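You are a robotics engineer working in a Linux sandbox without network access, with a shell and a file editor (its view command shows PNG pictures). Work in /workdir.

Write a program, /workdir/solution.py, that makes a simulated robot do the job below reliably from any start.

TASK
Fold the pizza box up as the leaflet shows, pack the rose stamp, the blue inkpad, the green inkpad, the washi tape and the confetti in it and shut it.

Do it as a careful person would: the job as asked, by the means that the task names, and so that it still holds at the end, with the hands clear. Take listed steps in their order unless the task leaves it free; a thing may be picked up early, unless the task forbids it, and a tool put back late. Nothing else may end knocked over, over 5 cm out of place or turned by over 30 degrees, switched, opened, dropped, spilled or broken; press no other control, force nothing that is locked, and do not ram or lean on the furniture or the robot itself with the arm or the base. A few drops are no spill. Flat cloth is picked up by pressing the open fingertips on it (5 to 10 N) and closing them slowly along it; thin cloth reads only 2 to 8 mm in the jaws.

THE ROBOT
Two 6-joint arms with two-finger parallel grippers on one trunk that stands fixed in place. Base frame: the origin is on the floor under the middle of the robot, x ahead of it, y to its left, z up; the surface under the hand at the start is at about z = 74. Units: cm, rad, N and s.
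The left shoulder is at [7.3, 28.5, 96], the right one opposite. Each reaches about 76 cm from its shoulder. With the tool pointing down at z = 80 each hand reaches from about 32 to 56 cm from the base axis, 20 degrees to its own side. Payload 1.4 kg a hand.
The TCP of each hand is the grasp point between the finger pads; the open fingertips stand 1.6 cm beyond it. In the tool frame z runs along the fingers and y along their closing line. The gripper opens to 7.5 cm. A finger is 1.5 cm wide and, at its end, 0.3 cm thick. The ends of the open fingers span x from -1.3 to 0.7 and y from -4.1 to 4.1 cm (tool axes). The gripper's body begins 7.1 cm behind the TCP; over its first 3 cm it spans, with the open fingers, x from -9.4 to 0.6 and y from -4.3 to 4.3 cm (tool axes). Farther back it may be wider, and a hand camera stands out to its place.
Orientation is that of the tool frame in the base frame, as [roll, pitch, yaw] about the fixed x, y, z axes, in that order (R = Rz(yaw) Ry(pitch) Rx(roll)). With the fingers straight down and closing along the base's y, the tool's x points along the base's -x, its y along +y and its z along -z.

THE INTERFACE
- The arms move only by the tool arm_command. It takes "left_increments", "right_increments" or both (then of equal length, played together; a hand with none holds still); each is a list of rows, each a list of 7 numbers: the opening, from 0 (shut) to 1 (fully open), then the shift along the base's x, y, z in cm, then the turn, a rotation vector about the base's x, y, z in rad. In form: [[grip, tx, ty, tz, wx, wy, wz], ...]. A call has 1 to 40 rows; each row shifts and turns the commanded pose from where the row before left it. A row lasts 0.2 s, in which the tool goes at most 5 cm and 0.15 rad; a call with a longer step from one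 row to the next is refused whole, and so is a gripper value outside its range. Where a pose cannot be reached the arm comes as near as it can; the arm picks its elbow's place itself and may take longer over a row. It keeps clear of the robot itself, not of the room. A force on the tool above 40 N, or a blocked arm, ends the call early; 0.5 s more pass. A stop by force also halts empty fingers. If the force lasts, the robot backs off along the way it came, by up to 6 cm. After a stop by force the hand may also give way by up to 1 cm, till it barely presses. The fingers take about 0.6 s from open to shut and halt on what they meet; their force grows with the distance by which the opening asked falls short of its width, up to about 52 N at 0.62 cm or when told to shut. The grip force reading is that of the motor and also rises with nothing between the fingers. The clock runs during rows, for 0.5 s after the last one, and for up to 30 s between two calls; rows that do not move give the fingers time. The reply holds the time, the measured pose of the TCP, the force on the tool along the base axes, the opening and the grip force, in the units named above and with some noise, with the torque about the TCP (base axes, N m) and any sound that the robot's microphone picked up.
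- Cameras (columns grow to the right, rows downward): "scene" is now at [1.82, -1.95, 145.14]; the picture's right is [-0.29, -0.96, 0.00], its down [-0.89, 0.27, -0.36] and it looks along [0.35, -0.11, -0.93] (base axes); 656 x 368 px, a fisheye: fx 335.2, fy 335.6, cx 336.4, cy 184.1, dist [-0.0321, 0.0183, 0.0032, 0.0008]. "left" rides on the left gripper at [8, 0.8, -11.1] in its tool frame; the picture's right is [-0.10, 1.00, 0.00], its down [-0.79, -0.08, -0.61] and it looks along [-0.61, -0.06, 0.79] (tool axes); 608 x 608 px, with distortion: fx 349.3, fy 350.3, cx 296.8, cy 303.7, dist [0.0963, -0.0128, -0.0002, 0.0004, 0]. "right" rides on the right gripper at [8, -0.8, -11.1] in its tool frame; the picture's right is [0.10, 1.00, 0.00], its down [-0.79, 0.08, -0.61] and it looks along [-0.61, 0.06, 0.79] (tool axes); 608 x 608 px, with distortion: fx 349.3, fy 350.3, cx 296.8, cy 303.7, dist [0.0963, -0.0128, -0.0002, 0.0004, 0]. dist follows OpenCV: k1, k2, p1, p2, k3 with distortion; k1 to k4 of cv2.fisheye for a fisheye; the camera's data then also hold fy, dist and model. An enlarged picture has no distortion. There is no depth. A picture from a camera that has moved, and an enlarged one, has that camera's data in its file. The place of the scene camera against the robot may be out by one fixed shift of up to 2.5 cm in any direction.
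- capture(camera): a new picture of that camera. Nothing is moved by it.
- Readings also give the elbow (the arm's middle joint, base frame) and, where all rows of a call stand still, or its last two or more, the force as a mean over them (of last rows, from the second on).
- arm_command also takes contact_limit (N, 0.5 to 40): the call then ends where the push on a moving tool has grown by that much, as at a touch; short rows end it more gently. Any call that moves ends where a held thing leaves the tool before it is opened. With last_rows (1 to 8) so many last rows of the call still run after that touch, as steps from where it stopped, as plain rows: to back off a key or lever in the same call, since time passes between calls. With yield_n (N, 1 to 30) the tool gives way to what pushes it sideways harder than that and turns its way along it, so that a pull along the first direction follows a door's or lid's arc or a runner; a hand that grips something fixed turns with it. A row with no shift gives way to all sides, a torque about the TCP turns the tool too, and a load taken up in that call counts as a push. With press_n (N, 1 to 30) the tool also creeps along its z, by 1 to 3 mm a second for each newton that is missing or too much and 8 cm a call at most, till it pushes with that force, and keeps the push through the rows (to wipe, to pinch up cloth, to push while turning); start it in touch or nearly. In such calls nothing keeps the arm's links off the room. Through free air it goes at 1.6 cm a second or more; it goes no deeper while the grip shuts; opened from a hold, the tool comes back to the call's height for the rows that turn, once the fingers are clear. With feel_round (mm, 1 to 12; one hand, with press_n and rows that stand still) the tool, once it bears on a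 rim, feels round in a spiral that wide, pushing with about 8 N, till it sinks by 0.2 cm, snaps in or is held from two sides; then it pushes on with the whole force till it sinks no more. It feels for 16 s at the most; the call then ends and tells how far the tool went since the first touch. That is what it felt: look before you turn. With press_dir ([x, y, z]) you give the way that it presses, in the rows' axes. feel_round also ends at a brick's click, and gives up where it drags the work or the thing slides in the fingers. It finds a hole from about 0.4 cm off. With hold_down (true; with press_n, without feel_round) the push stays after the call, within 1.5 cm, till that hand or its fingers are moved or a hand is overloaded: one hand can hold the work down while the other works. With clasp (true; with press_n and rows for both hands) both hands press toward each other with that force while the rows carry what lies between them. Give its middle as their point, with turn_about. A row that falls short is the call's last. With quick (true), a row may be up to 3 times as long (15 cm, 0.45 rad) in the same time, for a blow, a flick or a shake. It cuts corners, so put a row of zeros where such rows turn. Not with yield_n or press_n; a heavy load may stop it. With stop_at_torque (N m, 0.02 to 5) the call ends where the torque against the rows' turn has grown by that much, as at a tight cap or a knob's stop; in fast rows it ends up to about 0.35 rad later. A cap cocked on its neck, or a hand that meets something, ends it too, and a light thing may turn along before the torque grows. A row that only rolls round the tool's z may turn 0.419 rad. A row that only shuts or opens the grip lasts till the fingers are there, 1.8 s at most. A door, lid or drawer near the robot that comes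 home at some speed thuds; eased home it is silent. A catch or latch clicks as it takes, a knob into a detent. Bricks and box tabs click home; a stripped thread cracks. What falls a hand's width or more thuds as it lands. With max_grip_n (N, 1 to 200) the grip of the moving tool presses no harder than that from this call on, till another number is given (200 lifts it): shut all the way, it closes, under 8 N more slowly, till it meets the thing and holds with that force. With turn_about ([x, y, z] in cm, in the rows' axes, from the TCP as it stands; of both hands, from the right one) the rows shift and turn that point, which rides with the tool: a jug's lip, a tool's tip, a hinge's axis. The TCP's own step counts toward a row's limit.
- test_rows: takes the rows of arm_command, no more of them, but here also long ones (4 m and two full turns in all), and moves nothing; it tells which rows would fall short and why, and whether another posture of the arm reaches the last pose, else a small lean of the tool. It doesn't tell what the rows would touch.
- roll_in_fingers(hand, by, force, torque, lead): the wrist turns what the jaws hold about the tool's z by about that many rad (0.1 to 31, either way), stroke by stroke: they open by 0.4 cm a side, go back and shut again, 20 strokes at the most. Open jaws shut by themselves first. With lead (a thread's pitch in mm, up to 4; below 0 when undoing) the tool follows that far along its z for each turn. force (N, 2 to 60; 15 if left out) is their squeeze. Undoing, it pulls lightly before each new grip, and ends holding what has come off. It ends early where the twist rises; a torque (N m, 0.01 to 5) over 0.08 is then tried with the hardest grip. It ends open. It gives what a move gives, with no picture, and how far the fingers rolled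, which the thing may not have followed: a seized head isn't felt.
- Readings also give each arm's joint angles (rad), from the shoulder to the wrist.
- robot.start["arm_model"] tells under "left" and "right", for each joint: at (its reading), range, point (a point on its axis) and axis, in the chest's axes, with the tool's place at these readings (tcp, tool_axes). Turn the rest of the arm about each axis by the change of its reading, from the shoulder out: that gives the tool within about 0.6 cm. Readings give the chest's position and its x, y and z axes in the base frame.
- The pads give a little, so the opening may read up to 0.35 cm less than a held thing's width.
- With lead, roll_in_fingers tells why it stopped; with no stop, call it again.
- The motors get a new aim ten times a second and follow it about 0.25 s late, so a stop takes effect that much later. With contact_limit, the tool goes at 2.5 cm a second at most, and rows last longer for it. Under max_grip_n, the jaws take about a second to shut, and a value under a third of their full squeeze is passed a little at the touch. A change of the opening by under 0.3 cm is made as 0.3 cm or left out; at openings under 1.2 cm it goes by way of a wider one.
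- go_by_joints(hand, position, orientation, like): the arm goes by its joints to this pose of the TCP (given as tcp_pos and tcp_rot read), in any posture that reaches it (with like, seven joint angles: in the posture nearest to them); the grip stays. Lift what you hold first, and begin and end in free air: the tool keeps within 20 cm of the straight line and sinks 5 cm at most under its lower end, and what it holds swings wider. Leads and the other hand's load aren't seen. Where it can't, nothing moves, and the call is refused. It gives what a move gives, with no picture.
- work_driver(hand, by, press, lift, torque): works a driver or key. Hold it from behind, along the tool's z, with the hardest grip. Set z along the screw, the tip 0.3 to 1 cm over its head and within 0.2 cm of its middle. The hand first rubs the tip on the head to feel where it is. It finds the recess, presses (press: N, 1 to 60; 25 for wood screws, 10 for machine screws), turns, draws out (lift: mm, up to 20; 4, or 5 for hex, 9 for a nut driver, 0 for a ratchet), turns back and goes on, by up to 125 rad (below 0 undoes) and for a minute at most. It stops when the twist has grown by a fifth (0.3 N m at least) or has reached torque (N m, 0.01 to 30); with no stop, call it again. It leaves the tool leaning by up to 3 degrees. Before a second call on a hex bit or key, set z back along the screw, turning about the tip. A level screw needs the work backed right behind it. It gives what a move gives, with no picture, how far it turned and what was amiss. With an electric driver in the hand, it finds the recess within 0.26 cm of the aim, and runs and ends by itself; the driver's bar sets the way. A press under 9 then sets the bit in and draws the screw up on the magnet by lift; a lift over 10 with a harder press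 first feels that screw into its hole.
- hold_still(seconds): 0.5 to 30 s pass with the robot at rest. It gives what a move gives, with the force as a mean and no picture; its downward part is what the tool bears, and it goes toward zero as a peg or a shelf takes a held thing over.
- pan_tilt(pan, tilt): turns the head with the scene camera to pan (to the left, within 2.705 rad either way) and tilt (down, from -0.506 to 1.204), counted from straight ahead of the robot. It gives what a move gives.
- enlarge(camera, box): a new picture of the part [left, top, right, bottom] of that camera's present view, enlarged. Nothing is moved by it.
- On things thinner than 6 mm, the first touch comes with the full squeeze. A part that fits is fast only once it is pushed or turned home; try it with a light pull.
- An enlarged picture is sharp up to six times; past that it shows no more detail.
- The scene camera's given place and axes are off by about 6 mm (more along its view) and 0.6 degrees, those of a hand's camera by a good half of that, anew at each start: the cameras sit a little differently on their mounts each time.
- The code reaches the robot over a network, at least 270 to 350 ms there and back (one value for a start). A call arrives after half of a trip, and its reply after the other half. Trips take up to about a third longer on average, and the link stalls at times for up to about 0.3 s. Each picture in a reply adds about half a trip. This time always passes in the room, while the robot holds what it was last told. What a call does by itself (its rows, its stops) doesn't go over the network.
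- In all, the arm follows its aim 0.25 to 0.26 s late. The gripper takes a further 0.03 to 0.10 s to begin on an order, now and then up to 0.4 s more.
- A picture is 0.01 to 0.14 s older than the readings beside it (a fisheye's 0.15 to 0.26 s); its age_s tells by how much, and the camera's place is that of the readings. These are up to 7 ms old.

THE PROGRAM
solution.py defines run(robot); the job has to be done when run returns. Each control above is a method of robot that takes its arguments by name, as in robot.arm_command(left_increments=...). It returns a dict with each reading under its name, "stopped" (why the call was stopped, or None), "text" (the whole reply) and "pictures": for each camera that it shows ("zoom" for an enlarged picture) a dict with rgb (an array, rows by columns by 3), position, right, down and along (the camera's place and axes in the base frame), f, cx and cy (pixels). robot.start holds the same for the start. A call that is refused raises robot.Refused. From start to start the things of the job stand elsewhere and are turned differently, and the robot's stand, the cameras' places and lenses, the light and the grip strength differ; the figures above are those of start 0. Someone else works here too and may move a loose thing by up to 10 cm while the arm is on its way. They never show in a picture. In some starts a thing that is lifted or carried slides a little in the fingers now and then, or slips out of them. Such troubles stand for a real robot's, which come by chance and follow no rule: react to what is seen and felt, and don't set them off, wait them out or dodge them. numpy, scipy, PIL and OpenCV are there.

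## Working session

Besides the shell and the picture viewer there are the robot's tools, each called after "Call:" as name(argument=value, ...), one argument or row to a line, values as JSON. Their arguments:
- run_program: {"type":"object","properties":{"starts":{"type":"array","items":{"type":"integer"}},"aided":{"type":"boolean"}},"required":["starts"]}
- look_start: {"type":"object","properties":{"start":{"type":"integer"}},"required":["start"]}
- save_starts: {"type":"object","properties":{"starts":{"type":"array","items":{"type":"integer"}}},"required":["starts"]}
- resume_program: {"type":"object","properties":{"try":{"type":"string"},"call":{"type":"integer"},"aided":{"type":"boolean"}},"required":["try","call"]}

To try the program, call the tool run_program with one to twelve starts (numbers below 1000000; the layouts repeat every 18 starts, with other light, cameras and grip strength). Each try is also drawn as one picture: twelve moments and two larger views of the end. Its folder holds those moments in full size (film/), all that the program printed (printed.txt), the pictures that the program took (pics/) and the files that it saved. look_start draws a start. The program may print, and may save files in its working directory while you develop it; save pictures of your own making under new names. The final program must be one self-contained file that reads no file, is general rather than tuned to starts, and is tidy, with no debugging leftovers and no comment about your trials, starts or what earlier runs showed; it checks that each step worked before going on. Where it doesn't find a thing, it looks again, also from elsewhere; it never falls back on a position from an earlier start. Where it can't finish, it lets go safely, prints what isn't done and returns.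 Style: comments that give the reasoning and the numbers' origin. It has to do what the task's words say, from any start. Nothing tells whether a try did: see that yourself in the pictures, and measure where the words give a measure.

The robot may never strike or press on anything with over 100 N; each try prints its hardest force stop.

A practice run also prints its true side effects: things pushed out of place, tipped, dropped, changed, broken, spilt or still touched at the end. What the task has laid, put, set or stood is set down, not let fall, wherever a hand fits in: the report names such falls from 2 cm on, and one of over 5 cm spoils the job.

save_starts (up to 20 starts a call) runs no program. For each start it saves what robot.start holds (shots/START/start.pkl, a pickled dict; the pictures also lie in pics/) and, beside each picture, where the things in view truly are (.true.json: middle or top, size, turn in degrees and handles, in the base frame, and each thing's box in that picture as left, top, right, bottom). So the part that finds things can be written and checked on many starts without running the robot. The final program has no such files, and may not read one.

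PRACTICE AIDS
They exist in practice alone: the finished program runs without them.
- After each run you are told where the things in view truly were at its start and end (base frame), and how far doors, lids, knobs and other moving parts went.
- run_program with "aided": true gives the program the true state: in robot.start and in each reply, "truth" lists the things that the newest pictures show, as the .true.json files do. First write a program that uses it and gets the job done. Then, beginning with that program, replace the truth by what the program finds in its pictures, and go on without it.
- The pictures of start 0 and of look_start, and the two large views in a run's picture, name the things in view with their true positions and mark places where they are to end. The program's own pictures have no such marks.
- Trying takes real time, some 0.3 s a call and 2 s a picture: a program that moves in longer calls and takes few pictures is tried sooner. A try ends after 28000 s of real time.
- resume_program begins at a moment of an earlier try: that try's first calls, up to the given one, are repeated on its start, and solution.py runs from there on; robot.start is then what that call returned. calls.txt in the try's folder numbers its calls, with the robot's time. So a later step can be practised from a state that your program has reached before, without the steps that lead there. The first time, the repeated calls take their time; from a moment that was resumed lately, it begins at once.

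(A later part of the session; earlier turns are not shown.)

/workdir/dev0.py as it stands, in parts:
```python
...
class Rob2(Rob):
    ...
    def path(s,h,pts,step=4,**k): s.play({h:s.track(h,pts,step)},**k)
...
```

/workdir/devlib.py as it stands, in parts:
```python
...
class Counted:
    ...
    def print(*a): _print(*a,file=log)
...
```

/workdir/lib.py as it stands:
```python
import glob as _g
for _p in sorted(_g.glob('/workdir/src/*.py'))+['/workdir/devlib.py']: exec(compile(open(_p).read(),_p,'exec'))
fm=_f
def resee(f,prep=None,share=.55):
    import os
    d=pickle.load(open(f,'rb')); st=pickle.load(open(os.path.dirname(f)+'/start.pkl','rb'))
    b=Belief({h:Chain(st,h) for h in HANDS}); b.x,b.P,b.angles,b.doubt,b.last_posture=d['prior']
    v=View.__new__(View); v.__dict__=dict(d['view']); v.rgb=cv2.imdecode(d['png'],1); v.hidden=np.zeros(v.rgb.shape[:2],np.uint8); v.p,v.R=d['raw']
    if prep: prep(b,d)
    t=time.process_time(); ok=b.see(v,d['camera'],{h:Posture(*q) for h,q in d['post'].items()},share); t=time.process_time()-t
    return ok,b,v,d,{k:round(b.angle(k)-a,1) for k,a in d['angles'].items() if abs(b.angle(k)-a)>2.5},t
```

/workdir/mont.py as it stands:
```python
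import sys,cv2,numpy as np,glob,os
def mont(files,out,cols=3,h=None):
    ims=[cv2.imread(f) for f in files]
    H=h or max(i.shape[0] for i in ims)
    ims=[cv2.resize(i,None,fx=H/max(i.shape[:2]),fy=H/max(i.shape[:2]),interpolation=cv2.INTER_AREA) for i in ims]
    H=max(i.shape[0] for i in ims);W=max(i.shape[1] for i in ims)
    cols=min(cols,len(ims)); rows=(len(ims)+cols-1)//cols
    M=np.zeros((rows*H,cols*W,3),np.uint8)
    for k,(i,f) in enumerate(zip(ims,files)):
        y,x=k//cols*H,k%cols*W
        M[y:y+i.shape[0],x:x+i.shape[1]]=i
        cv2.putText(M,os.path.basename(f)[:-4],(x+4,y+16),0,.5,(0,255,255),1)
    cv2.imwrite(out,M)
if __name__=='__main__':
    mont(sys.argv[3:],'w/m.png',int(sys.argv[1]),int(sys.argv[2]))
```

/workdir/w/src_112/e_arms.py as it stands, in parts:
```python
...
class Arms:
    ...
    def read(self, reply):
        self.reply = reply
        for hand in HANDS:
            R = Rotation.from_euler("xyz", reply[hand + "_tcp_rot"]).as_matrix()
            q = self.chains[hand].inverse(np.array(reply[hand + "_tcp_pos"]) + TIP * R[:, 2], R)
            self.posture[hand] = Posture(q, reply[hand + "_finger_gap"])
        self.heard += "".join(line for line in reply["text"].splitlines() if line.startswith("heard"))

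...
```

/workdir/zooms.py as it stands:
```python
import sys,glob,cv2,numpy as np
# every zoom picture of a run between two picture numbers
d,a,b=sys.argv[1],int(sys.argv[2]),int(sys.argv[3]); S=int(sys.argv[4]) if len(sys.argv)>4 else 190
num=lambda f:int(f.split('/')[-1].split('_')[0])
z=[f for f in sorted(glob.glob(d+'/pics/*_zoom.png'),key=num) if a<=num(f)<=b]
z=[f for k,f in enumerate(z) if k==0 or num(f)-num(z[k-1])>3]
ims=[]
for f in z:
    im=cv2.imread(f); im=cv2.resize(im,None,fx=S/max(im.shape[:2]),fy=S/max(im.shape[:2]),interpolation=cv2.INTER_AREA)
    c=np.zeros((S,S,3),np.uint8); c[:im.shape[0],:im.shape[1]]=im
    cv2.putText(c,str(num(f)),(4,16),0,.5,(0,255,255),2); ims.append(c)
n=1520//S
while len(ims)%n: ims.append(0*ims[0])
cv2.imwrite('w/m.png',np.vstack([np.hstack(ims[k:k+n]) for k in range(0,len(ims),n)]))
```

View /workdir/w/m.png

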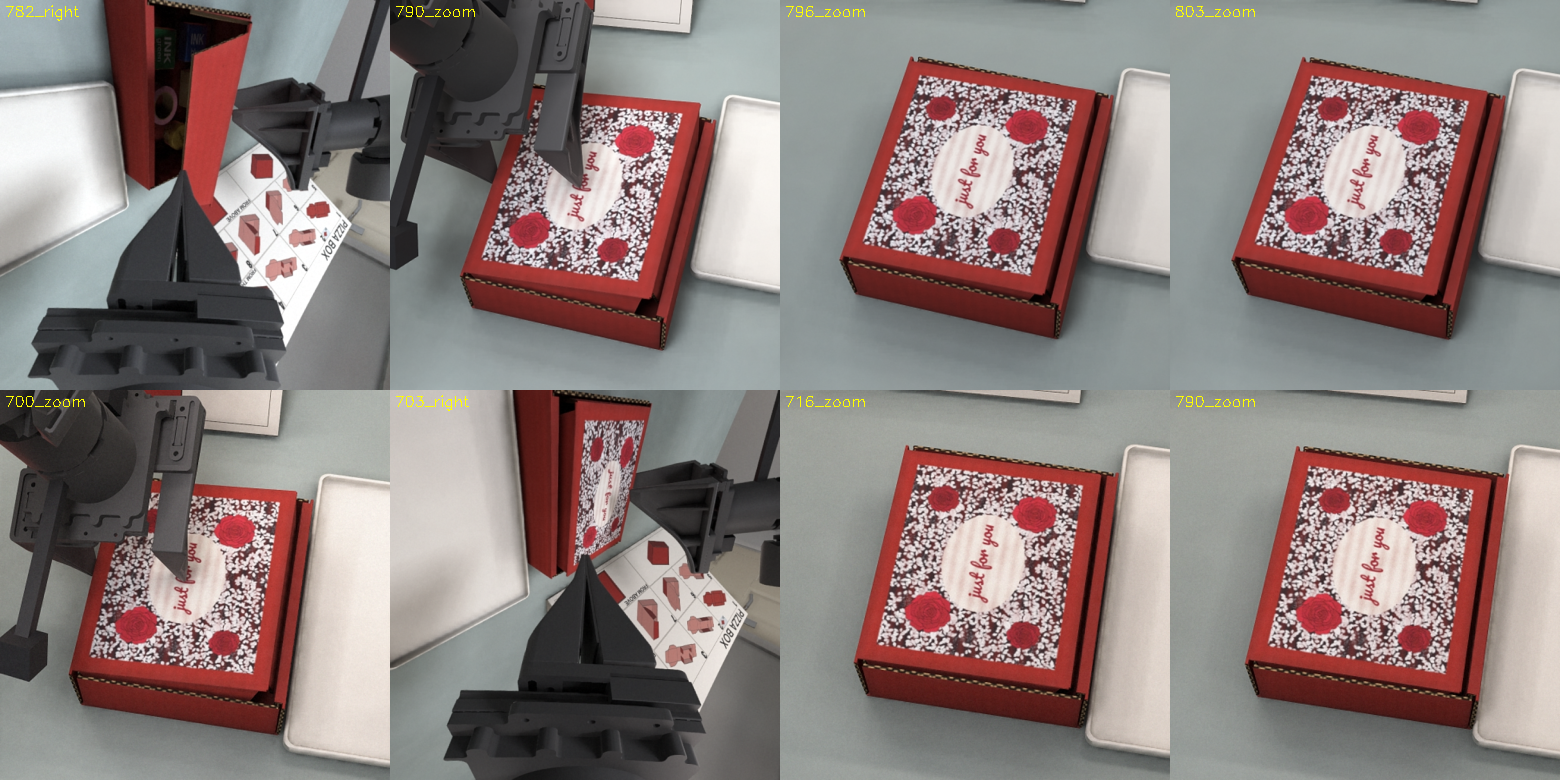

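```bash
cd /workdir; ls runs/112_start134/pics | grep png | sort -n | tail -62 | tr '\n' ' '; python zooms.py runs/112_start134 680 960 300; cat src/k_goods.py
```

```text
754_zoom.png 755_scene.png 756_zoom.png 757_zoom.png 759_right.png 767_zoom.png 768_scene.png 769_zoom.png 770_zoom.png 772_right.png 782_right.png 789_zoom.png 790_scene.png 791_zoom.png 792_zoom.png 794_right.png 804_right.png 811_zoom.png 812_scene.png 813_zoom.png 814_zoom.png 815_zoom.png 817_left.png 828_left.png 835_zoom.png 836_scene.png 837_zoom.png 838_zoom.png 839_zoom.png 841_left.png 851_left.png 858_zoom.png 859_scene.png 860_zoom.png 861_zoom.png 862_zoom.png 864_right.png 881_right.png 882_right.png 884_right.png 885_right.png 893_zoom.png 900_zoom.png 901_zoom.png 902_zoom.png 903_zoom.png 904_zoom.png 905_zoom.png 910_scene.png 911_zoom.png 912_scene.png 913_zoom.png 914_scene.png 915_zoom.png 916_scene.png 917_zoom.png 918_scene.png 919_zoom.png 920_scene.png 921_zoom.png 922_scene.png 923_zoom.png # ---------------------------------------------------------------- the goods

# Sizes as pictures show them: width, depth, height, how far down its colour reaches, and the hole of a ring.
# Its colour is a direction from white (degrees, give or take) and a range of distances in the plane
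# of log(red / green) and log(blue / green), with the table's colour taken as grey.
Good = namedtuple("Good", "name square width depth height coloured hole hue give strength base fallen",
                  defaults=(None, False))
GOODS = (
    Good("rose stamp", True, 4.0, 4.0, 2.0, 2.0, 0.0, -59, 19, (0.1, 0.4), "red"),
    Good("blue inkpad", True, 3.2, 3.2, 1.9, 1.0, 0.0, 122, 26, (0.12, 2.0), "black"),
    Good("green inkpad", True, 3.2, 3.2, 1.9, 1.0, 0.0, -150, 22, (0.15, 2.0), "black"),
    Good("washi tape", False, 4.2, 4.2, 1.8, 1.8, 2.7, 17, 15, (0.18, 0.72)),
    Good("confetti", False, 3.6, 3.6, 2.0, 0.8, 0.0, -83, 16, (0.3, 1.2), "glitter"),
)
WHITE = 0.08  # log(red / green) of white, for the table is a little bluish

# How one of the goods lies: in which of its forms, the middle of its underside, and its turn (rad).
Sighting = namedtuple("Sighting", "form foot yaw score")


def fallen_forms(good):
    """One of the goods on its head and on its side. The stamp's red base looks like the card, so it counts
    as a hole, or as no side at all; the card's light reddens its wood. The glitter is paler than its lid."""
    colours = {"red": {"hue": -53, "give": 23, "strength": (0.1, 0.6)}, "glitter": {"give": 22, "strength": (0.15, 1)}}
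    good = good._replace(fallen=True, **colours.get(good.base, {}))
    on_head = good._replace(coloured=good.height)
    on_side = good._replace(square=True, depth=good.height, height=good.width, coloured=good.width, hole=0.0)
    if good.base == "red":
        return [on_head._replace(hole=good.width - 0.4), on_side, on_side._replace(coloured=0.3)]
    return [on_head, on_side]


def footprint(form, yaw, grown=0.0):
    """Points round one of the goods, from its middle, were it so much wider."""
    angles = np.arange(24) * math.pi / 12
    ring = np.c_[np.cos(angles), np.sin(angles), np.zeros(24)]
    if form.square:
        ring /= np.abs(ring).max(1, keepdims=True)
    return ring * (form.width + grown, form.depth + grown, 0) / 2 @ turn(yaw * UP).T


def good_points(found):
    """Points on the top and round the waist of one of the goods."""
    ring = found.foot + footprint(found.form, found.yaw)
    top = np.vstack([ring, (ring[::3] + found.foot) / 2, found.foot]) + found.form.height * UP
    return np.vstack([top, ring + found.form.height / 2 * UP])


def likeness(form, tone):
    """From 0 to 1, how much these colours, as shares of the table's, are that of one of the goods."""
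    red, green, blue = np.moveaxis(np.log(tone + 0.02), -1, 0)
    tint = (red - green - WHITE + 1j * (blue - green)) * np.exp(-1j * math.radians(form.hue))
    low, high = form.strength
    margin = np.minimum.reduce(((form.give - np.abs(np.angle(tint, deg=True))) / 6,
                                (np.abs(tint) - low) / 0.05, (high - np.abs(tint)) / 0.08))
    if form.fallen and form.base == "black":  # darker than any shade on the table, and not red like the card's
        margin = np.maximum(margin, np.minimum((0.48 - tone[..., 1]) / 0.1, (0.55 - (red - green)) / 0.15))
    return np.clip(0.5 + margin, 0, 1)


def find_good(form, view, table, shape, middle, reach, cell, taken):
    """Look for one of the goods within some reach of a point on the level on which it may stand,
    but not at the places that others have taken.

    The picture is laid flat on the level of its top. The best place is where its outline, with the
    sides that this camera sees, holds most of its colour and has least of it round about."""
    steps = np.arange(-reach - 4, reach + 4.01, cell)
    top = np.asarray(middle) + form.height * UP
    grid = top + corners(steps, steps, (0,))
    pixels = view.project(grid).reshape(len(steps), -1, 2)
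    open_to_view = (shape.hits(view.p, grid).min(1) > -0.3) & (table.lookup(table.inside, grid) > 1)
    shown = view.shows(pixels) & open_to_view.reshape(len(steps), -1)
    flat = cv2.remap(cv2.GaussianBlur(view.rgb, (0, 0), 0.8), pixels.astype(np.float32), None, cv2.INTER_LINEAR)
    like = (likeness(form, flat / table.colour(view)) * shown).astype(np.float32)
    vacant = (cKDTree(taken[:, :2]).query(grid[:, :2])[0] > 2.2).reshape(len(steps), -1)
    half = int(4 / cell)

    def stencil(points):
        rays = points - view.p
        level = (view.p + rays * (top[2] - view.p[2]) / rays[:, 2:] - top)[:, 1::-1] / cell + half
        hull = cv2.convexHull(np.round(8 * level + 3.5).astype(np.int32))
        return cv2.resize(cv2.fillConvexPoly(np.zeros((16 * half + 8,) * 2, np.float32), hull, 1), (2 * half + 1,) * 2,
                          interpolation=cv2.INTER_AREA)

    def prism(yaw, grown):
        ring = top + footprint(form, yaw, grown)
        return stencil(np.vstack([ring, ring - form.coloured * UP]))

    def mean_in(mask):
        """What is hidden counts for nothing, but a glimpse can't stand for the whole."""
        seen = cv2.filter2D(shown.astype(np.float32), -1, mask, borderType=cv2.BORDER_CONSTANT)
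        return cv2.filter2D(like, -1, mask, borderType=cv2.BORDER_CONSTANT) / np.maximum(seen, 0.7 * mask.sum())

    best = Sighting(form, None, 0.0, -np.inf)
    for yaw in np.radians(np.arange(0, 90 if form.depth == form.width else 180, 30 * cell)) if form.square else [0.0]:
        body = prism(yaw, 0) - (stencil(top + footprint(form, yaw, form.hole - form.width)) if form.hole else 0)
        score = ((mean_in(body) - mean_in(prism(yaw, 1.4) - body)) * vacant)[half:-half, half:-half]
        row, column = np.unravel_index(score.argmax(), score.shape)
        if score.max() > best.score:
            foot = middle + np.array([steps[half + row], steps[half + column], 0])
            best = Sighting(form, foot, yaw, float(score.max()))
    return best


class Packer(Closer):
    """Sets the goods down in the box, side by side."""

    # For each of the goods: its place (u, v), and whether the jaws close along u there. So laid out
    # they are 1 cm or more apart and from the wings and flap, and each has room for the fingers.
    BERTHS = dict(zip(GOODS, ((-0.3, 3.0, True), (-4.9, 2.5, False), (-4.9, -2.3, False),
                              (0.6, -2.4, True), (4.8, 1.2, False))))
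    LEANS = (0, -12, 12, -24, 24, -32, 32)
    CARRY = 6.8  # the walls are 5.2 cm high
    UPRIGHT, FOUND = 0.5, 0.3  # the goods score 0.5 to 0.95, the pink shirt and all else under 0.25

    def __init__(self, robot):
        super().__init__(robot)
        self.stock = {}  # how the goods were last seen to lie
        self.last_at = {}  # and where each was last, seen or in the hand
        self.hidden = set()  # those that lie in the box out of sight

    def in_frame(self, points):
        """The u and v of these points."""
        return ((points - in_box(self.belief.place, 0, 0)) @ turn(self.belief.place[2] * UP))[..., :2]

    def is_inside(self, points, margin=0.0):
        """Whether all these points lie over the box's bottom, so far from its side walls and front."""
        u, v = self.in_frame(np.atleast_2d(points)).T
        return (np.abs(u) < 8.05 - margin).all() and (v > margin - 6.4).all() and (v < 7).all()

    def on_floor(self, point):
        """The point under another on the box's bottom, on the tray or on the table."""
        on_tray = self.table.lookup(self.table.free, [point])[0] < -1
        return np.array([*point[:2], TABLE + (CARD if self.is_inside(point) else TRAY_FLOOR if on_tray else 0)])

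    def sight(self, good, view, near, reach, fallen=False):
        """Find one of the goods roughly, then to a millimetre; None if it isn't there.

        The fallen forms are less telling, so they are not looked for where other goods are. From a slant an
        upright thing fits them too, by up to a fifth better than its own, so their scores count for less."""
        def find(form):
            rough = find_good(form, view, self.table, shape, self.on_floor(near), reach, CELL, taken)
            return find_good(form, view, self.table, shape, self.on_floor(rough.foot), 1.2, 0.1, taken)

        shape = self.belief.shape()
        taken = np.vstack([NOTHING] + [entry.foot for key, entry in self.stock.items() if fallen and key != good])
        found = max(map(find, fallen_forms(good) if fallen else [good]), key=lambda sighting: sighting.score)
        score = found.score * (0.8 if fallen else 1)
        return found._replace(score=score) if score > self.FOUND else None

    def is_upright(self, good):
        return good in self.stock and self.stock[good].score > self.UPRIGHT and not self.stock[good].form.fallen

    def sight_fallen(self, good, view):
        """See whether one of the goods has tumbled, near where it last was."""
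        found = self.sight(good, view, self.last_at[good], 14, fallen=True)
        if found and (good not in self.stock or found.score > self.stock[good].score):
            self.stock[good] = found

    def look_at(self, points, margin):
        """A close picture from the head of these points and so many cm round them."""
        square = corners((-margin, margin), (-margin, margin), (0,))
        view = self.close_up(np.vstack([self.on_floor(point) + square for point in points]))
        self.belief.camera(view, "scene", self.posture)
        return view

    def take_stock(self):
        """Look from the head for all the goods, and then more closely."""
        self.inspect()
        view, shape, middle = self.overview(), self.belief.shape(), np.array([45.0, 0, TABLE])
        rough = {good: find_good(good, view, self.table, shape, middle, 42, CELL, NOTHING) for good in GOODS}
        rough = {good: found.foot for good, found in rough.items() if found.score > self.FOUND - 0.1}
        view, before = self.look_at([middle, *rough.values()], 8), self.stock
        self.stock = {good: found for good, foot in rough.items() if (found := self.sight(good, view, foot, 1))}
        for good in self.last_at:
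            if not self.is_upright(good):
                self.sight_fallen(good, self.look_at([self.last_at[good]], 15))

        # One that is gone from view just where another has come to lie is under that one.
        seen = [found.foot for found in self.stock.values()]
        for good, found in before.items():
            if any(np.linalg.norm(found.foot - foot) < 3 for foot in seen) and self.is_inside(found.foot):
                self.stock.setdefault(good, found)
        self.last_at.update({good: found.foot for good, found in self.stock.items()})
        self.note("stock", *[(g.name[:5], f.foot[:2], f.score, f.form.fallen * f.form.height) for g, f in self.stock.items()])

    def seek(self, good):
        """The box may hide a thing from the head, so the hands look round it and into it.
        One that is nowhere about and was last over the box can only lie hidden in it."""
        for hand, roll in (("right", 0), ("left", 0), ("right", 70), ("left", -70), ("right", -70), ("left", 70)):
            self.look_round(hand, roll)
            view = self.picture(hand)
            self.belief.camera(view, hand, self.posture)
            if found := self.sight(good, view, in_box(self.belief.place, 0, 0), 30):
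                self.stock[good] = found
            if good in self.last_at and not self.is_upright(good):
                self.sight_fallen(good, view)
            self.park(hand)
            if good in self.stock:
                return
        if not self.is_inside(self.last_at.get(good, NOTHING)):
            raise Trouble(f"the {good.name} is not to be seen")
        print(f"the {good.name} is not to be seen, but it has gone into the box")
        self.hidden.add(good)

    def is_packed(self, good, margin):
        if found := self.stock.get(good):
            return self.is_inside(found.foot + footprint(found.form, found.yaw), margin)
        return good in self.hidden

    @staticmethod
    def beside(foot, heading, lean, gap, height=0.4):
        """The fingers' ends are on both sides of a thing, so far over its foot. The camera's side
        points to a heading (rad), and the hand leans that way."""
        camera = turn(heading * UP)[:, 0]
        tip = foot + (height + 0.6 * abs(sin(lean))) * UP - 0.6 * sin(lean) * camera
        return Pose(tip, axes(-cos(lean) * UP - sin(lean) * camera, camera), gap)

    def spots_for(self, good, others):
        """The best places (u, v) for one of the goods, each with its cost: how far it is from the
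        thing's berth, and ten times what it lacks of half a cm to these points on the others."""
        place, berth, spots = self.belief.place, self.BERTHS[good][:2], []
        for spot in berth + corners(*[np.arange(-15, 16) * 0.7] * 2, (0,))[:, :2]:
            ring = in_box(place, *spot) + footprint(good, place[2], 1)
            if self.is_inside(ring, 0.5):
                polygon = ring[:, :2].astype(np.float32)
                lack = max(0, *(cv2.pointPolygonTest(polygon, tuple(point), True) for point in others[:, :2]))
                spots.append((np.linalg.norm(spot - berth) + 10 * lack, tuple(spot)))
        return sorted(spots)[:20]

    def plan(self, good):
        """The hand, its lean and heading at the pick, and its lean, place (u, v) and heading in the box.

        To reach far out the hand has to lean, which the walls leave little room for. So it may straighten
        on the way by up to 24 degrees; the thing is then set on one edge and rocks flat by under 1 cm."""
        place, found = self.belief.place, self.stock[good]
        others = np.vstack([NOTHING] + [good_points(entry) for key, entry in self.stock.items() if key != good])
        card = self.belief.shape().points()
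        near = np.vstack([others, card[card[:, 2] > TABLE + 1.5]])
        self.clutter = self.table.points[self.table.points[:, 2] > TABLE + 3]

        def ease(hand, foot, heading, lean, slack):
            pose = self.beside(foot, heading, lean, good.width + slack)
            return min(self.ease(hand, [pose, raised(pose, self.CARRY)]), clearance(*pose[:3], near) / 5)

        def off_rim(heading):
            """Whether both fingers come down on the thing's side of the tray's rim, which they would else pinch."""
            reach = turn(heading * UP)[:, 1] * (good.width / 2 + 1.5)
            return abs(np.sign(self.table.lookup(self.table.free, found.foot + np.outer((-1, 0, 1), reach))).sum()) == 3

        @lru_cache(maxsize=None)
        def pick(hand, lean):
            headings = found.yaw + np.radians(np.arange(0, 360, 90 if found.form.square else 30))
            return max(((ease(hand, found.foot, heading, lean, 2), heading) for heading in headings),
                       key=lambda rated: (rated[0] > 0.1 and off_rim(rated[1]), rated[0]))

        @lru_cache(maxsize=None)
        def put(hand, lean, spot, heading):
            return ease(hand, in_box(place, *spot, CARD), place[2] + heading, lean, 0.8)

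        # The other way of the jaws counts as 1 cm off the berth, and so do 20 degrees of straightening.
        ways = ((90, -90), (0, 180))[::1 if self.BERTHS[good][2] else -1]
        hands = ("right", "left") if self.belief.angle("lid") < 22 else ("right",)  # the left can't cross a raised lid
        leans = [(a, b) for a in self.LEANS for b in self.LEANS if a * b >= 0 and 0 <= abs(a) - abs(b) <= 24]
        options = [(cost + way + abs(lean - later) / 20, hand, lean, later, spot, math.radians(heading))
                   for cost, spot in self.spots_for(good, others) for way, headings in enumerate(ways)
                   for lean, later in leans for hand in hands for heading in headings]
        _, hand, lean, *berth = first_good(sorted(options, key=lambda option: option[0]),
                                           lambda o: min(pick(*o[1:3])[0] / 2, put(o[1], *o[3:])), 0.04)
        self.clutter = np.vstack([self.clutter, others])
        self.note("plan", good.name, hand, lean, berth, pick(hand, lean), LAST_EASE[0])
        return hand, lean, pick(hand, lean)[1], *berth

    def take_hold(self, good, hand, lean, heading):
        """Look at one of the goods from just above, feel for the level on which it stands, and grip it.
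        Returns the hand's pose there as a function of its gap and height."""
        def pose(gap, height):
            spin = (found.yaw - heading + math.pi / 4) % (math.pi / 2) - math.pi / 4 if found.form.square else 0
            return self.beside(found.foot, heading + spin, lean, gap, height)

        def sight():
            view.p, view.R = camera
            self.belief.camera(view, hand, postures)
            seen = self.sight(good, view, self.stock[good].foot, 4, self.stock[good].form.fallen)
            if seen is None or np.linalg.norm(seen.foot - self.stock[good].foot) > 3:
                raise Trouble(f"the {good.name} is no longer where it was")
            self.note("sight", seen.foot - self.stock[good].foot, math.degrees(seen.yaw), seen.score)
            return seen

        found, wide = self.stock[good], good.width + 2
        self.travel(hand, pose(WIDE, 6), squeeze=40)
        self.trim(hand)
        view = self.picture(hand)
        camera, postures = (view.p, view.R), dict(self.posture)
        found = sight()
        self.move(hand, pose(wide, found.form.height + 1.4), step=2)
        self.land(hand, pose(wide, 0)._replace(force=-4 * UP))
        self.move(hand, pose(wide, 0.5))
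        found = sight()  # the same picture tells more now that its height is known
        self.move(hand, pose(wide, 0.4), hold=1)
        if self.grip(hand, 0, 15, hold=6) < 1.4:
            raise Trouble(f"the jaws missed the {good.name}")
        self.note("grip", self.posture[hand].gap)
        return pose

    def set_down(self, hand, pose):
        """Lower what the hand holds till it is borne, and only then let go. On another of the goods
        it would still fit under the lid; if it is stopped higher up, it is on a wall."""
        width = self.posture[hand].gap
        if width < 1.4:
            raise Trouble(f"the {hand} hand has lost its load")
        self.move(hand, pose(0, 1.6), step=1.5)
        self.move(hand, pose(0, 0.4)._replace(force=-2 * UP), step=0.4, hold=1)
        off = self.pose(hand).tip[2] - pose(0, 0.4).tip[2]
        self.note("down", self.pose(hand).tip - pose(0, 0.4).tip, width)
        if off > 2.6:
            raise Trouble(f"the {hand} hand's load has come down on a wall")
        self.carrying = False
        self.move(hand, pose(0, 0.3 + off))
        self.move(hand, pose(width + 0.9, 0.3 + off), hold=4)
        self.move(hand, pose(width + 0.9, 0.4 + self.CARRY), step=2)
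        self.belief.loosen(0.3, 1)

    def bring_in(self, good):
        """Carry one of the goods over the walls. After a trouble on the way it goes back, if it is still held."""
        def berth(gap, height):
            place = self.belief.place
            low_edge = good.width / 2 * abs(sin(lean - later))
            return self.beside(in_box(place, *spot, CARD), place[2] + turned, later, gap, height + low_edge)

        hand, lean, heading, later, spot, turned = self.plan(good)
        origin = self.take_hold(good, hand, lean, heading)
        self.carrying = True
        del self.stock[good]
        try:
            self.move(hand, origin(0, 1.4), origin(0, 0.4 + self.CARRY), step=2)
            self.hover(hand, lambda: berth(0, 0.4 + self.CARRY), squeeze=15)
            self.set_down(hand, berth)
        except Trouble:
            if self.carrying and self.grip(hand, 0, 15) > 1.4:
                self.travel(hand, origin(0, 0.4 + self.CARRY), squeeze=15)
                self.set_down(hand, origin)
            raise
        finally:
            self.carrying, self.last_at[good] = False, self.pose(hand).tip

    def pack(self):
        """Pack the goods in their order, looking each time at where they all are."""
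        self.map_table()
        tries = dict.fromkeys(GOODS, 0)
        while True:
            self.take_stock()
            # One that lies in the way of a wing or the flap is moved, but that isn't worth many tries.
            good = next((good for good in GOODS if not self.is_packed(good, 0.5 if tries[good] < 3 else -0.5)), None)
            if good is None:
                self.clutter = self.table.points
                return
            tries[good] += 1
            if tries[good] > 8:
                raise GiveUp(f"the {good.name} can't be packed")
            try:
                self.settle(*self.NEAR_GOODS)
                if good not in self.stock:
                    self.seek(good)
                if good in self.stock:
                    self.bring_in(good)
            except Trouble as trouble:
                self.recover(trouble)
```

View /workdir/w/m.png

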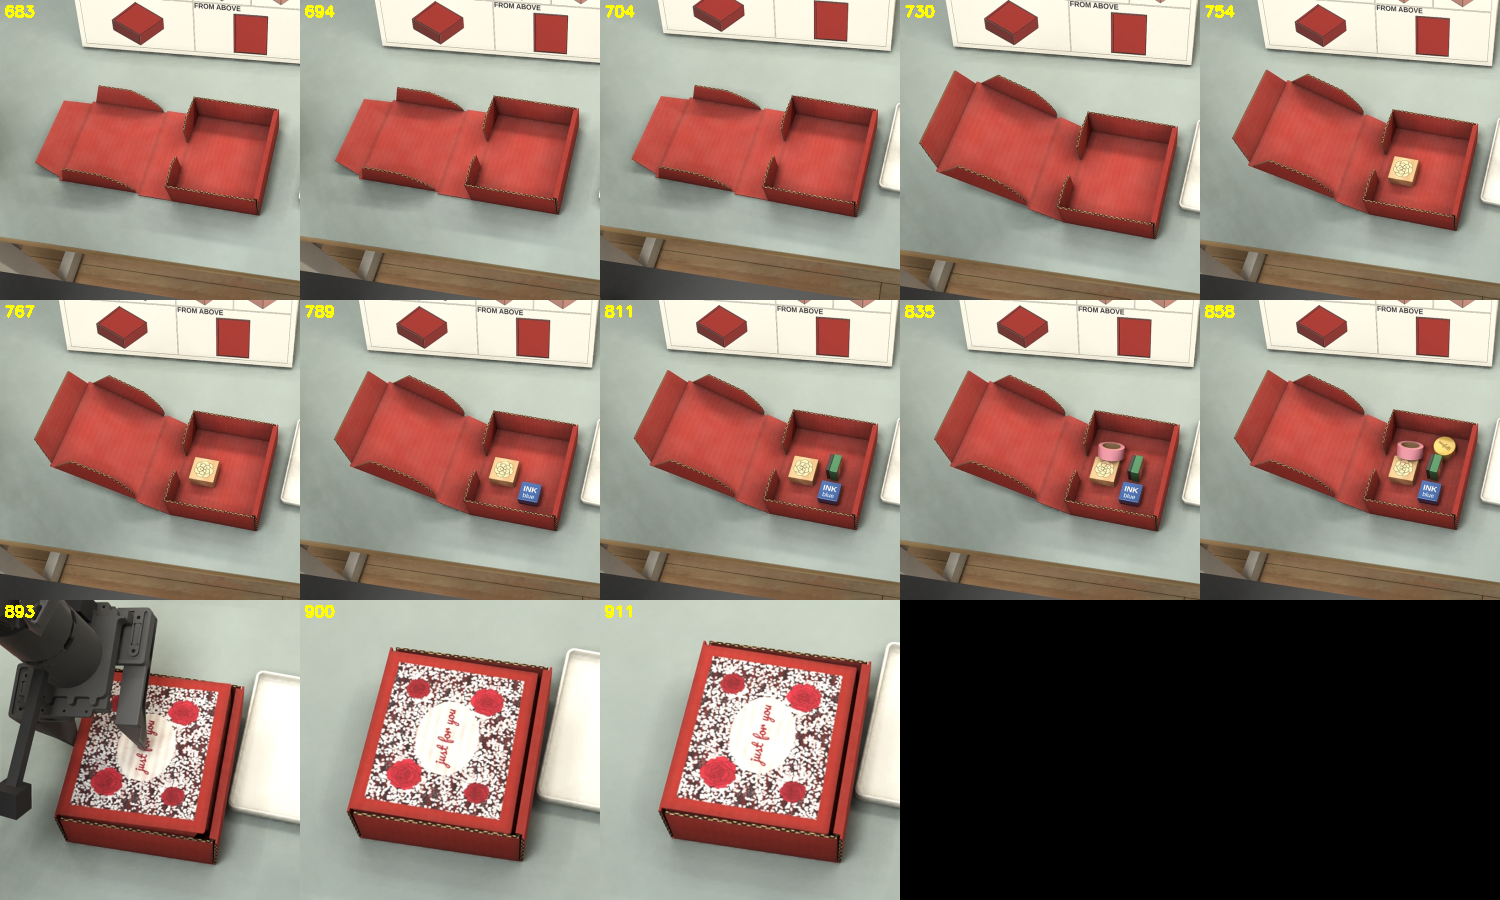

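```bash
cd /workdir; python mont.py 3 480 runs/112_start134/pics/{782_right,794_right,804_right,817_left,828_left,860_zoom}.png
```

```text
(no output)
```

View /workdir/w/m.png

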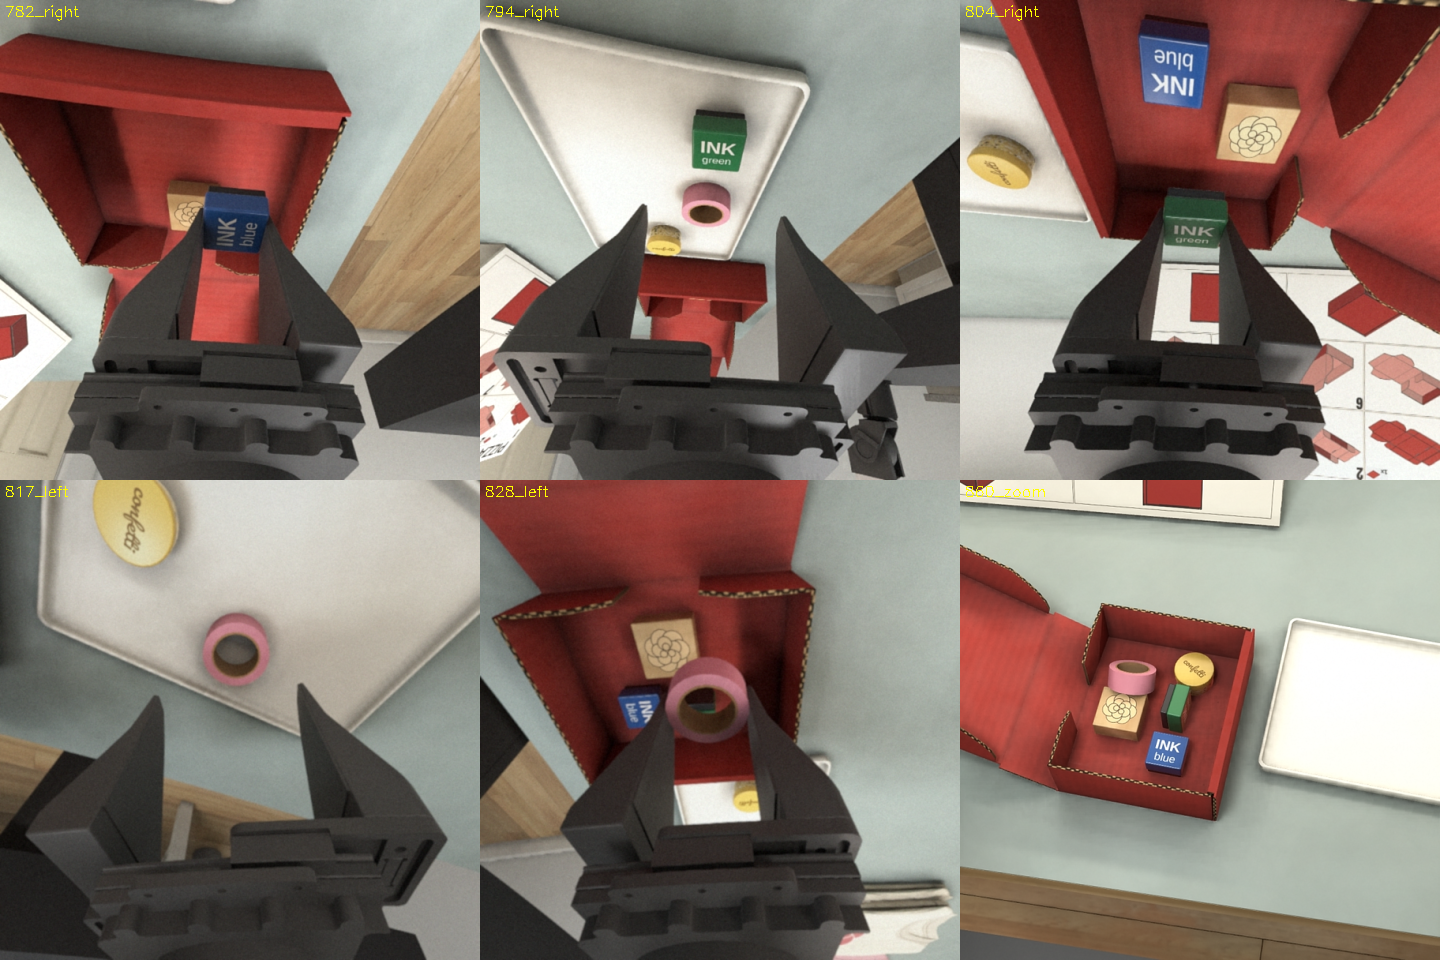

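```bash
cd /workdir; grep -H " red " runs/*/log.txt | awk '$5>0.25 || $4>0.25' | awk '{print $1,$2,$3,$4}' | awk '$4>0.25' | head -50; grep -l "flap fit" runs/*/log.txt | wc -l
```

```text
runs/080_start13/log.txt:1338/623 red -0.05 |
runs/081_start13/log.txt:1331/620 red 0.47 |
runs/081_start13/log.txt:1343/629 red -0.02 |
runs/082_start13/log.txt:1332/620 red 0.47 |
runs/083_start13/log.txt:1332/620 red 0.47 |
runs/083_start13/log.txt:1399/662 red 0.23 |
runs/083_start13/log.txt:1463/700 red 0.21 |
runs/083_start13/log.txt:1528/738 red -0.04 |
runs/083_start13/log.txt:1537/747 red -0.03 |
runs/084_start0/log.txt:1421/623 red -0.01 |
runs/084_start0/log.txt:1521/677 red -0.01 |
runs/084_start0/log.txt:1532/688 red -0 |
runs/084_start10/log.txt:1441/626 red -0.04 |
runs/084_start10/log.txt:1455/638 red -0.03 |
runs/084_start14/log.txt:1706/780 red 0.5 |
runs/084_start14/log.txt:1720/789 red -0 |
runs/084_start14/log.txt:1731/800 red -0 |
runs/084_start8/log.txt:1453/643 red 0.47 |
runs/084_start8/log.txt:1470/654 red -0.05 |
runs/084_start8/log.txt:1482/665 red -0.05 |
runs/088_start11/log.txt:1607/701 red 0.48 |
runs/088_start11/log.txt:1626/713 red -0.02 |
runs/088_start11/log.txt:1638/725 red -0.02 |
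runs/088_start13/log.txt:1414/647 red 0.27 |
runs/088_start13/log.txt:1425/659 red -0.04 |
runs/088_start15/log.txt:1610/720 red -0.01 |
runs/088_start15/log.txt:1621/732 red -0.01 |
runs/088_start4/log.txt:1652/726 red 0.02 |
runs/088_start4/log.txt:1664/738 red 0.01 |
runs/088_start5/log.txt:1469/659 red -0.01 |
runs/088_start5/log.txt:1484/667 red 0.43 |
runs/088_start5/log.txt:1500/677 red 0.43 |
runs/088_start5/log.txt:1524/693 red 0.45 |
runs/088_start5/log.txt:1549/709 red 0 |
runs/088_start5/log.txt:1561/721 red 0.03 |
runs/088_start6/log.txt:1482/665 red 0.01 |
runs/088_start6/log.txt:1494/677 red -0.01 |
runs/088_start7/log.txt:1750/775 red 0 |
runs/088_start7/log.txt:1761/787 red -0.01 |
runs/089_start1/log.txt:1480/651 red 0.13 |
runs/089_start1/log.txt:1492/663 red -0.01 |
runs/089_start12/log.txt:1736/775 red -0.02 |
runs/089_start12/log.txt:1748/787 red -0.03 |
runs/089_start16/log.txt:1300/572 red -0.03 |
runs/089_start16/log.txt:1310/583 red -0.03 |
runs/089_start17/log.txt:1448/646 red -0.04 |
runs/089_start17/log.txt:1460/658 red -0.05 |
runs/089_start18/log.txt:1616/721 red 0.02 |
runs/089_start18/log.txt:1626/732 red -0.01 |
runs/089_start2/log.txt:1438/622 red 0.43 |
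3
```

```bash
cd /workdir; cat > t_flap.py <<'EOF'
from lib import *
import re,os
from multiprocessing import Pool
cases=[]
for log in sorted(glob.glob('runs/*/log.txt')):
    L=open(log).read().splitlines(); last=None
    for k,l in enumerate(L):
        m=re.search(r'see#(\d+) (\w+)',l)
        if m: last=(int(m[1]),m[2])
        if re.search(r'^\d+/\d+ red ',l) and not re.search(r'^\d+/\d+ red ',L[k-1]): cases.append((os.path.dirname(log),last,l[:110]))
print(len(cases))
for c in cases[-8:]: print(c)
EOF
python t_flap.py; grep -l "flap fit" runs/*/log.txt; ls runs/089_start2 | grep -c see; grep -n "red" -B3 -A2 runs/089_start2/log.txt | cut -c1-170 | head -40
```

```text
88
('runs/096_start9', (137, 'scene'), '1700/749 red 0.01 | back=88 lid=92 flap=92 [38.8 8.5 -3] z74.1')
('runs/105_start119', (12, 'scene'), '1302/60 red 0 -0.02 | flap=89 lid=90 back=88 [38.2 5.6 2] z74.1')
('runs/105_start119', (21, 'scene'), '1318/74 red 0 -0.02 | flap=89 lid=91 back=88 [38.3 4.9 3] z74.1')
('runs/106_start119', (35, 'scene'), '1465/140 red 0 -0.02 | flap=97 lid=78 back=90 [39.4 3.9 -1] z74.1')
('runs/106_start119', (41, 'scene'), '1477/152 red 0 -0.02 | flap=93 lid=90 back=90 [39.4 4 -1] z74.1')
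('runs/107_start119', (31, 'scene'), '1436/124 red 0 0.47 | lid=70 top=82 inner=98 [39.4 3.8 1] z74.1')
('runs/107_start119', (35, 'right'), '1457/138 red 0 -0.02 | lid=88 top=82 inner=98 [39.5 3.4 2] z74.1')
('runs/107_start119', (42, 'scene'), '1469/150 red 0 -0.02 | lid=92 top=82 inner=98 [39.5 3.4 2] z74.1')
runs/105_start119/log.txt
runs/106_start119/log.txt
runs/107_start119/log.txt
228
44-293/124 touch [-0.1 0.14 0] | sideL=78 sideR=13 [38.1 16 -2] z74.1
45-301/126 lift 6 [[0.63 -0.02] [-5.36 -0.25]] 40 0 | sideL=78 sideR=13 [38.6 15.9 -2] z74.1
46-  STOP in move:985 < lift:1378 < crease:1485 < fold_sides:2310 rows 7 tip [49.17 14.68 75.93] z [0.48 -0.03 -0.88] F [-0.2, 0.5, 1.0] q [0.27 0.59 2.1 -0.02 1.67 1.8] 
47:trying again: stopped in row 7 (left hand): the force on the tool passed its limit at 40 N (the readings are from after the stop); the commanded pose is now the measur
48-312/132 angle sideR 17.87 | sideL=78 sideR=13 [38.3 16 -2] z74.1
49-312/132 style sideR [1 0 0 40] 0.29 | sideL=78 sideR=13 [38.3 16 -2] z74.1
--
115-732/301 touch [0.01 0.09 0.04] | wingL=1 back=-0 flap=9 lid=-0 wingR=0 [38.9 16.7 -4] z74.1
116-740/303 lift 5.4 [[0.04 -0.01] [-5.36 -0.2]] 40 0 | wingL=1 back=-0 flap=9 lid=-0 wingR=0 [38.9 17.4 -4] z74.1
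117-  STOP in move:985 < lift:1378 < crease:1485 < fold_back:1849 rows 9 tip [41.49 43.58 75.88] z [0.04 0.59 -0.8] F [0.9, -0.7, -0.1] q [-0.08 0.77 1.79 0.52 2.2 -0.18]
118:trying again: stopped in row 9 (left hand): the force on the tool passed its limit at 40 N (the readings are from after the stop); the commanded pose is now the measu
119-751/309 angle flap 15.83 | wingL=1 back=0 flap=17 lid=-0 wingR=0 [38.8 16.4 -5] z74.1
120-751/309 style flap [-1 0 0 40] 0.45 | wingL=1 back=0 flap=17 lid=-0 wingR=0 [38.8 16.4 -5] z74.1
--
245-1432/618 tuck 69 [1.76 6.92] [[6.37 7.74] [0.37 4.23]] | back=87 flap=123 lid=74 [38.7 5.6 0] z74.1
246-1434/619 tuck 76 [1.52 6.23] [[6.82 7.29] [0.62 4.47]] | back=90 flap=128 lid=74 [38.7 5.5 0] z74.1
247-1436/620 tuck 82 [0.43 5.53] [[6.78 6.59] [0.45 4.48]] | back=88 flap=103 lid=82 [38.7 5.5 0] z74.1
248:1438/622 red 0.43 | back=88 flap=94 lid=83 [38.7 5.5 0] z74.1
249-   see#106 right True [106 169 45] {'lid': -21} [-0.2 -0.3 -1.7]
250-1440/625 watch 6.32 [85.9 83.84 90.68] [38.44 4.91 -0.03] [[5.36 8.33] [-0.25 3.94]] | back=87 flap=94 lid=83 [38.7 5.3 0] z74.1
--
256-   see#112 scene False [135 397 -7]  [-0.3 -0.4 -1.9]
257-   see#113 scene False [127 406 -19]  [-0.3 -0.4 -1.9]
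258-1455/636 lid is [86.56 94.94 92] | back=88 flap=94 lid=94 [38.7 5.3 0] z74.1
259:1455/637 red -0.01 | back=88 flap=94 lid=94 [38.7 5.3 0] z74.1
260-the box is folded, packed and shut
261-1455/637 END | back=88 flap=94 lid=94 [38.7 5.3 0] z74.1
```

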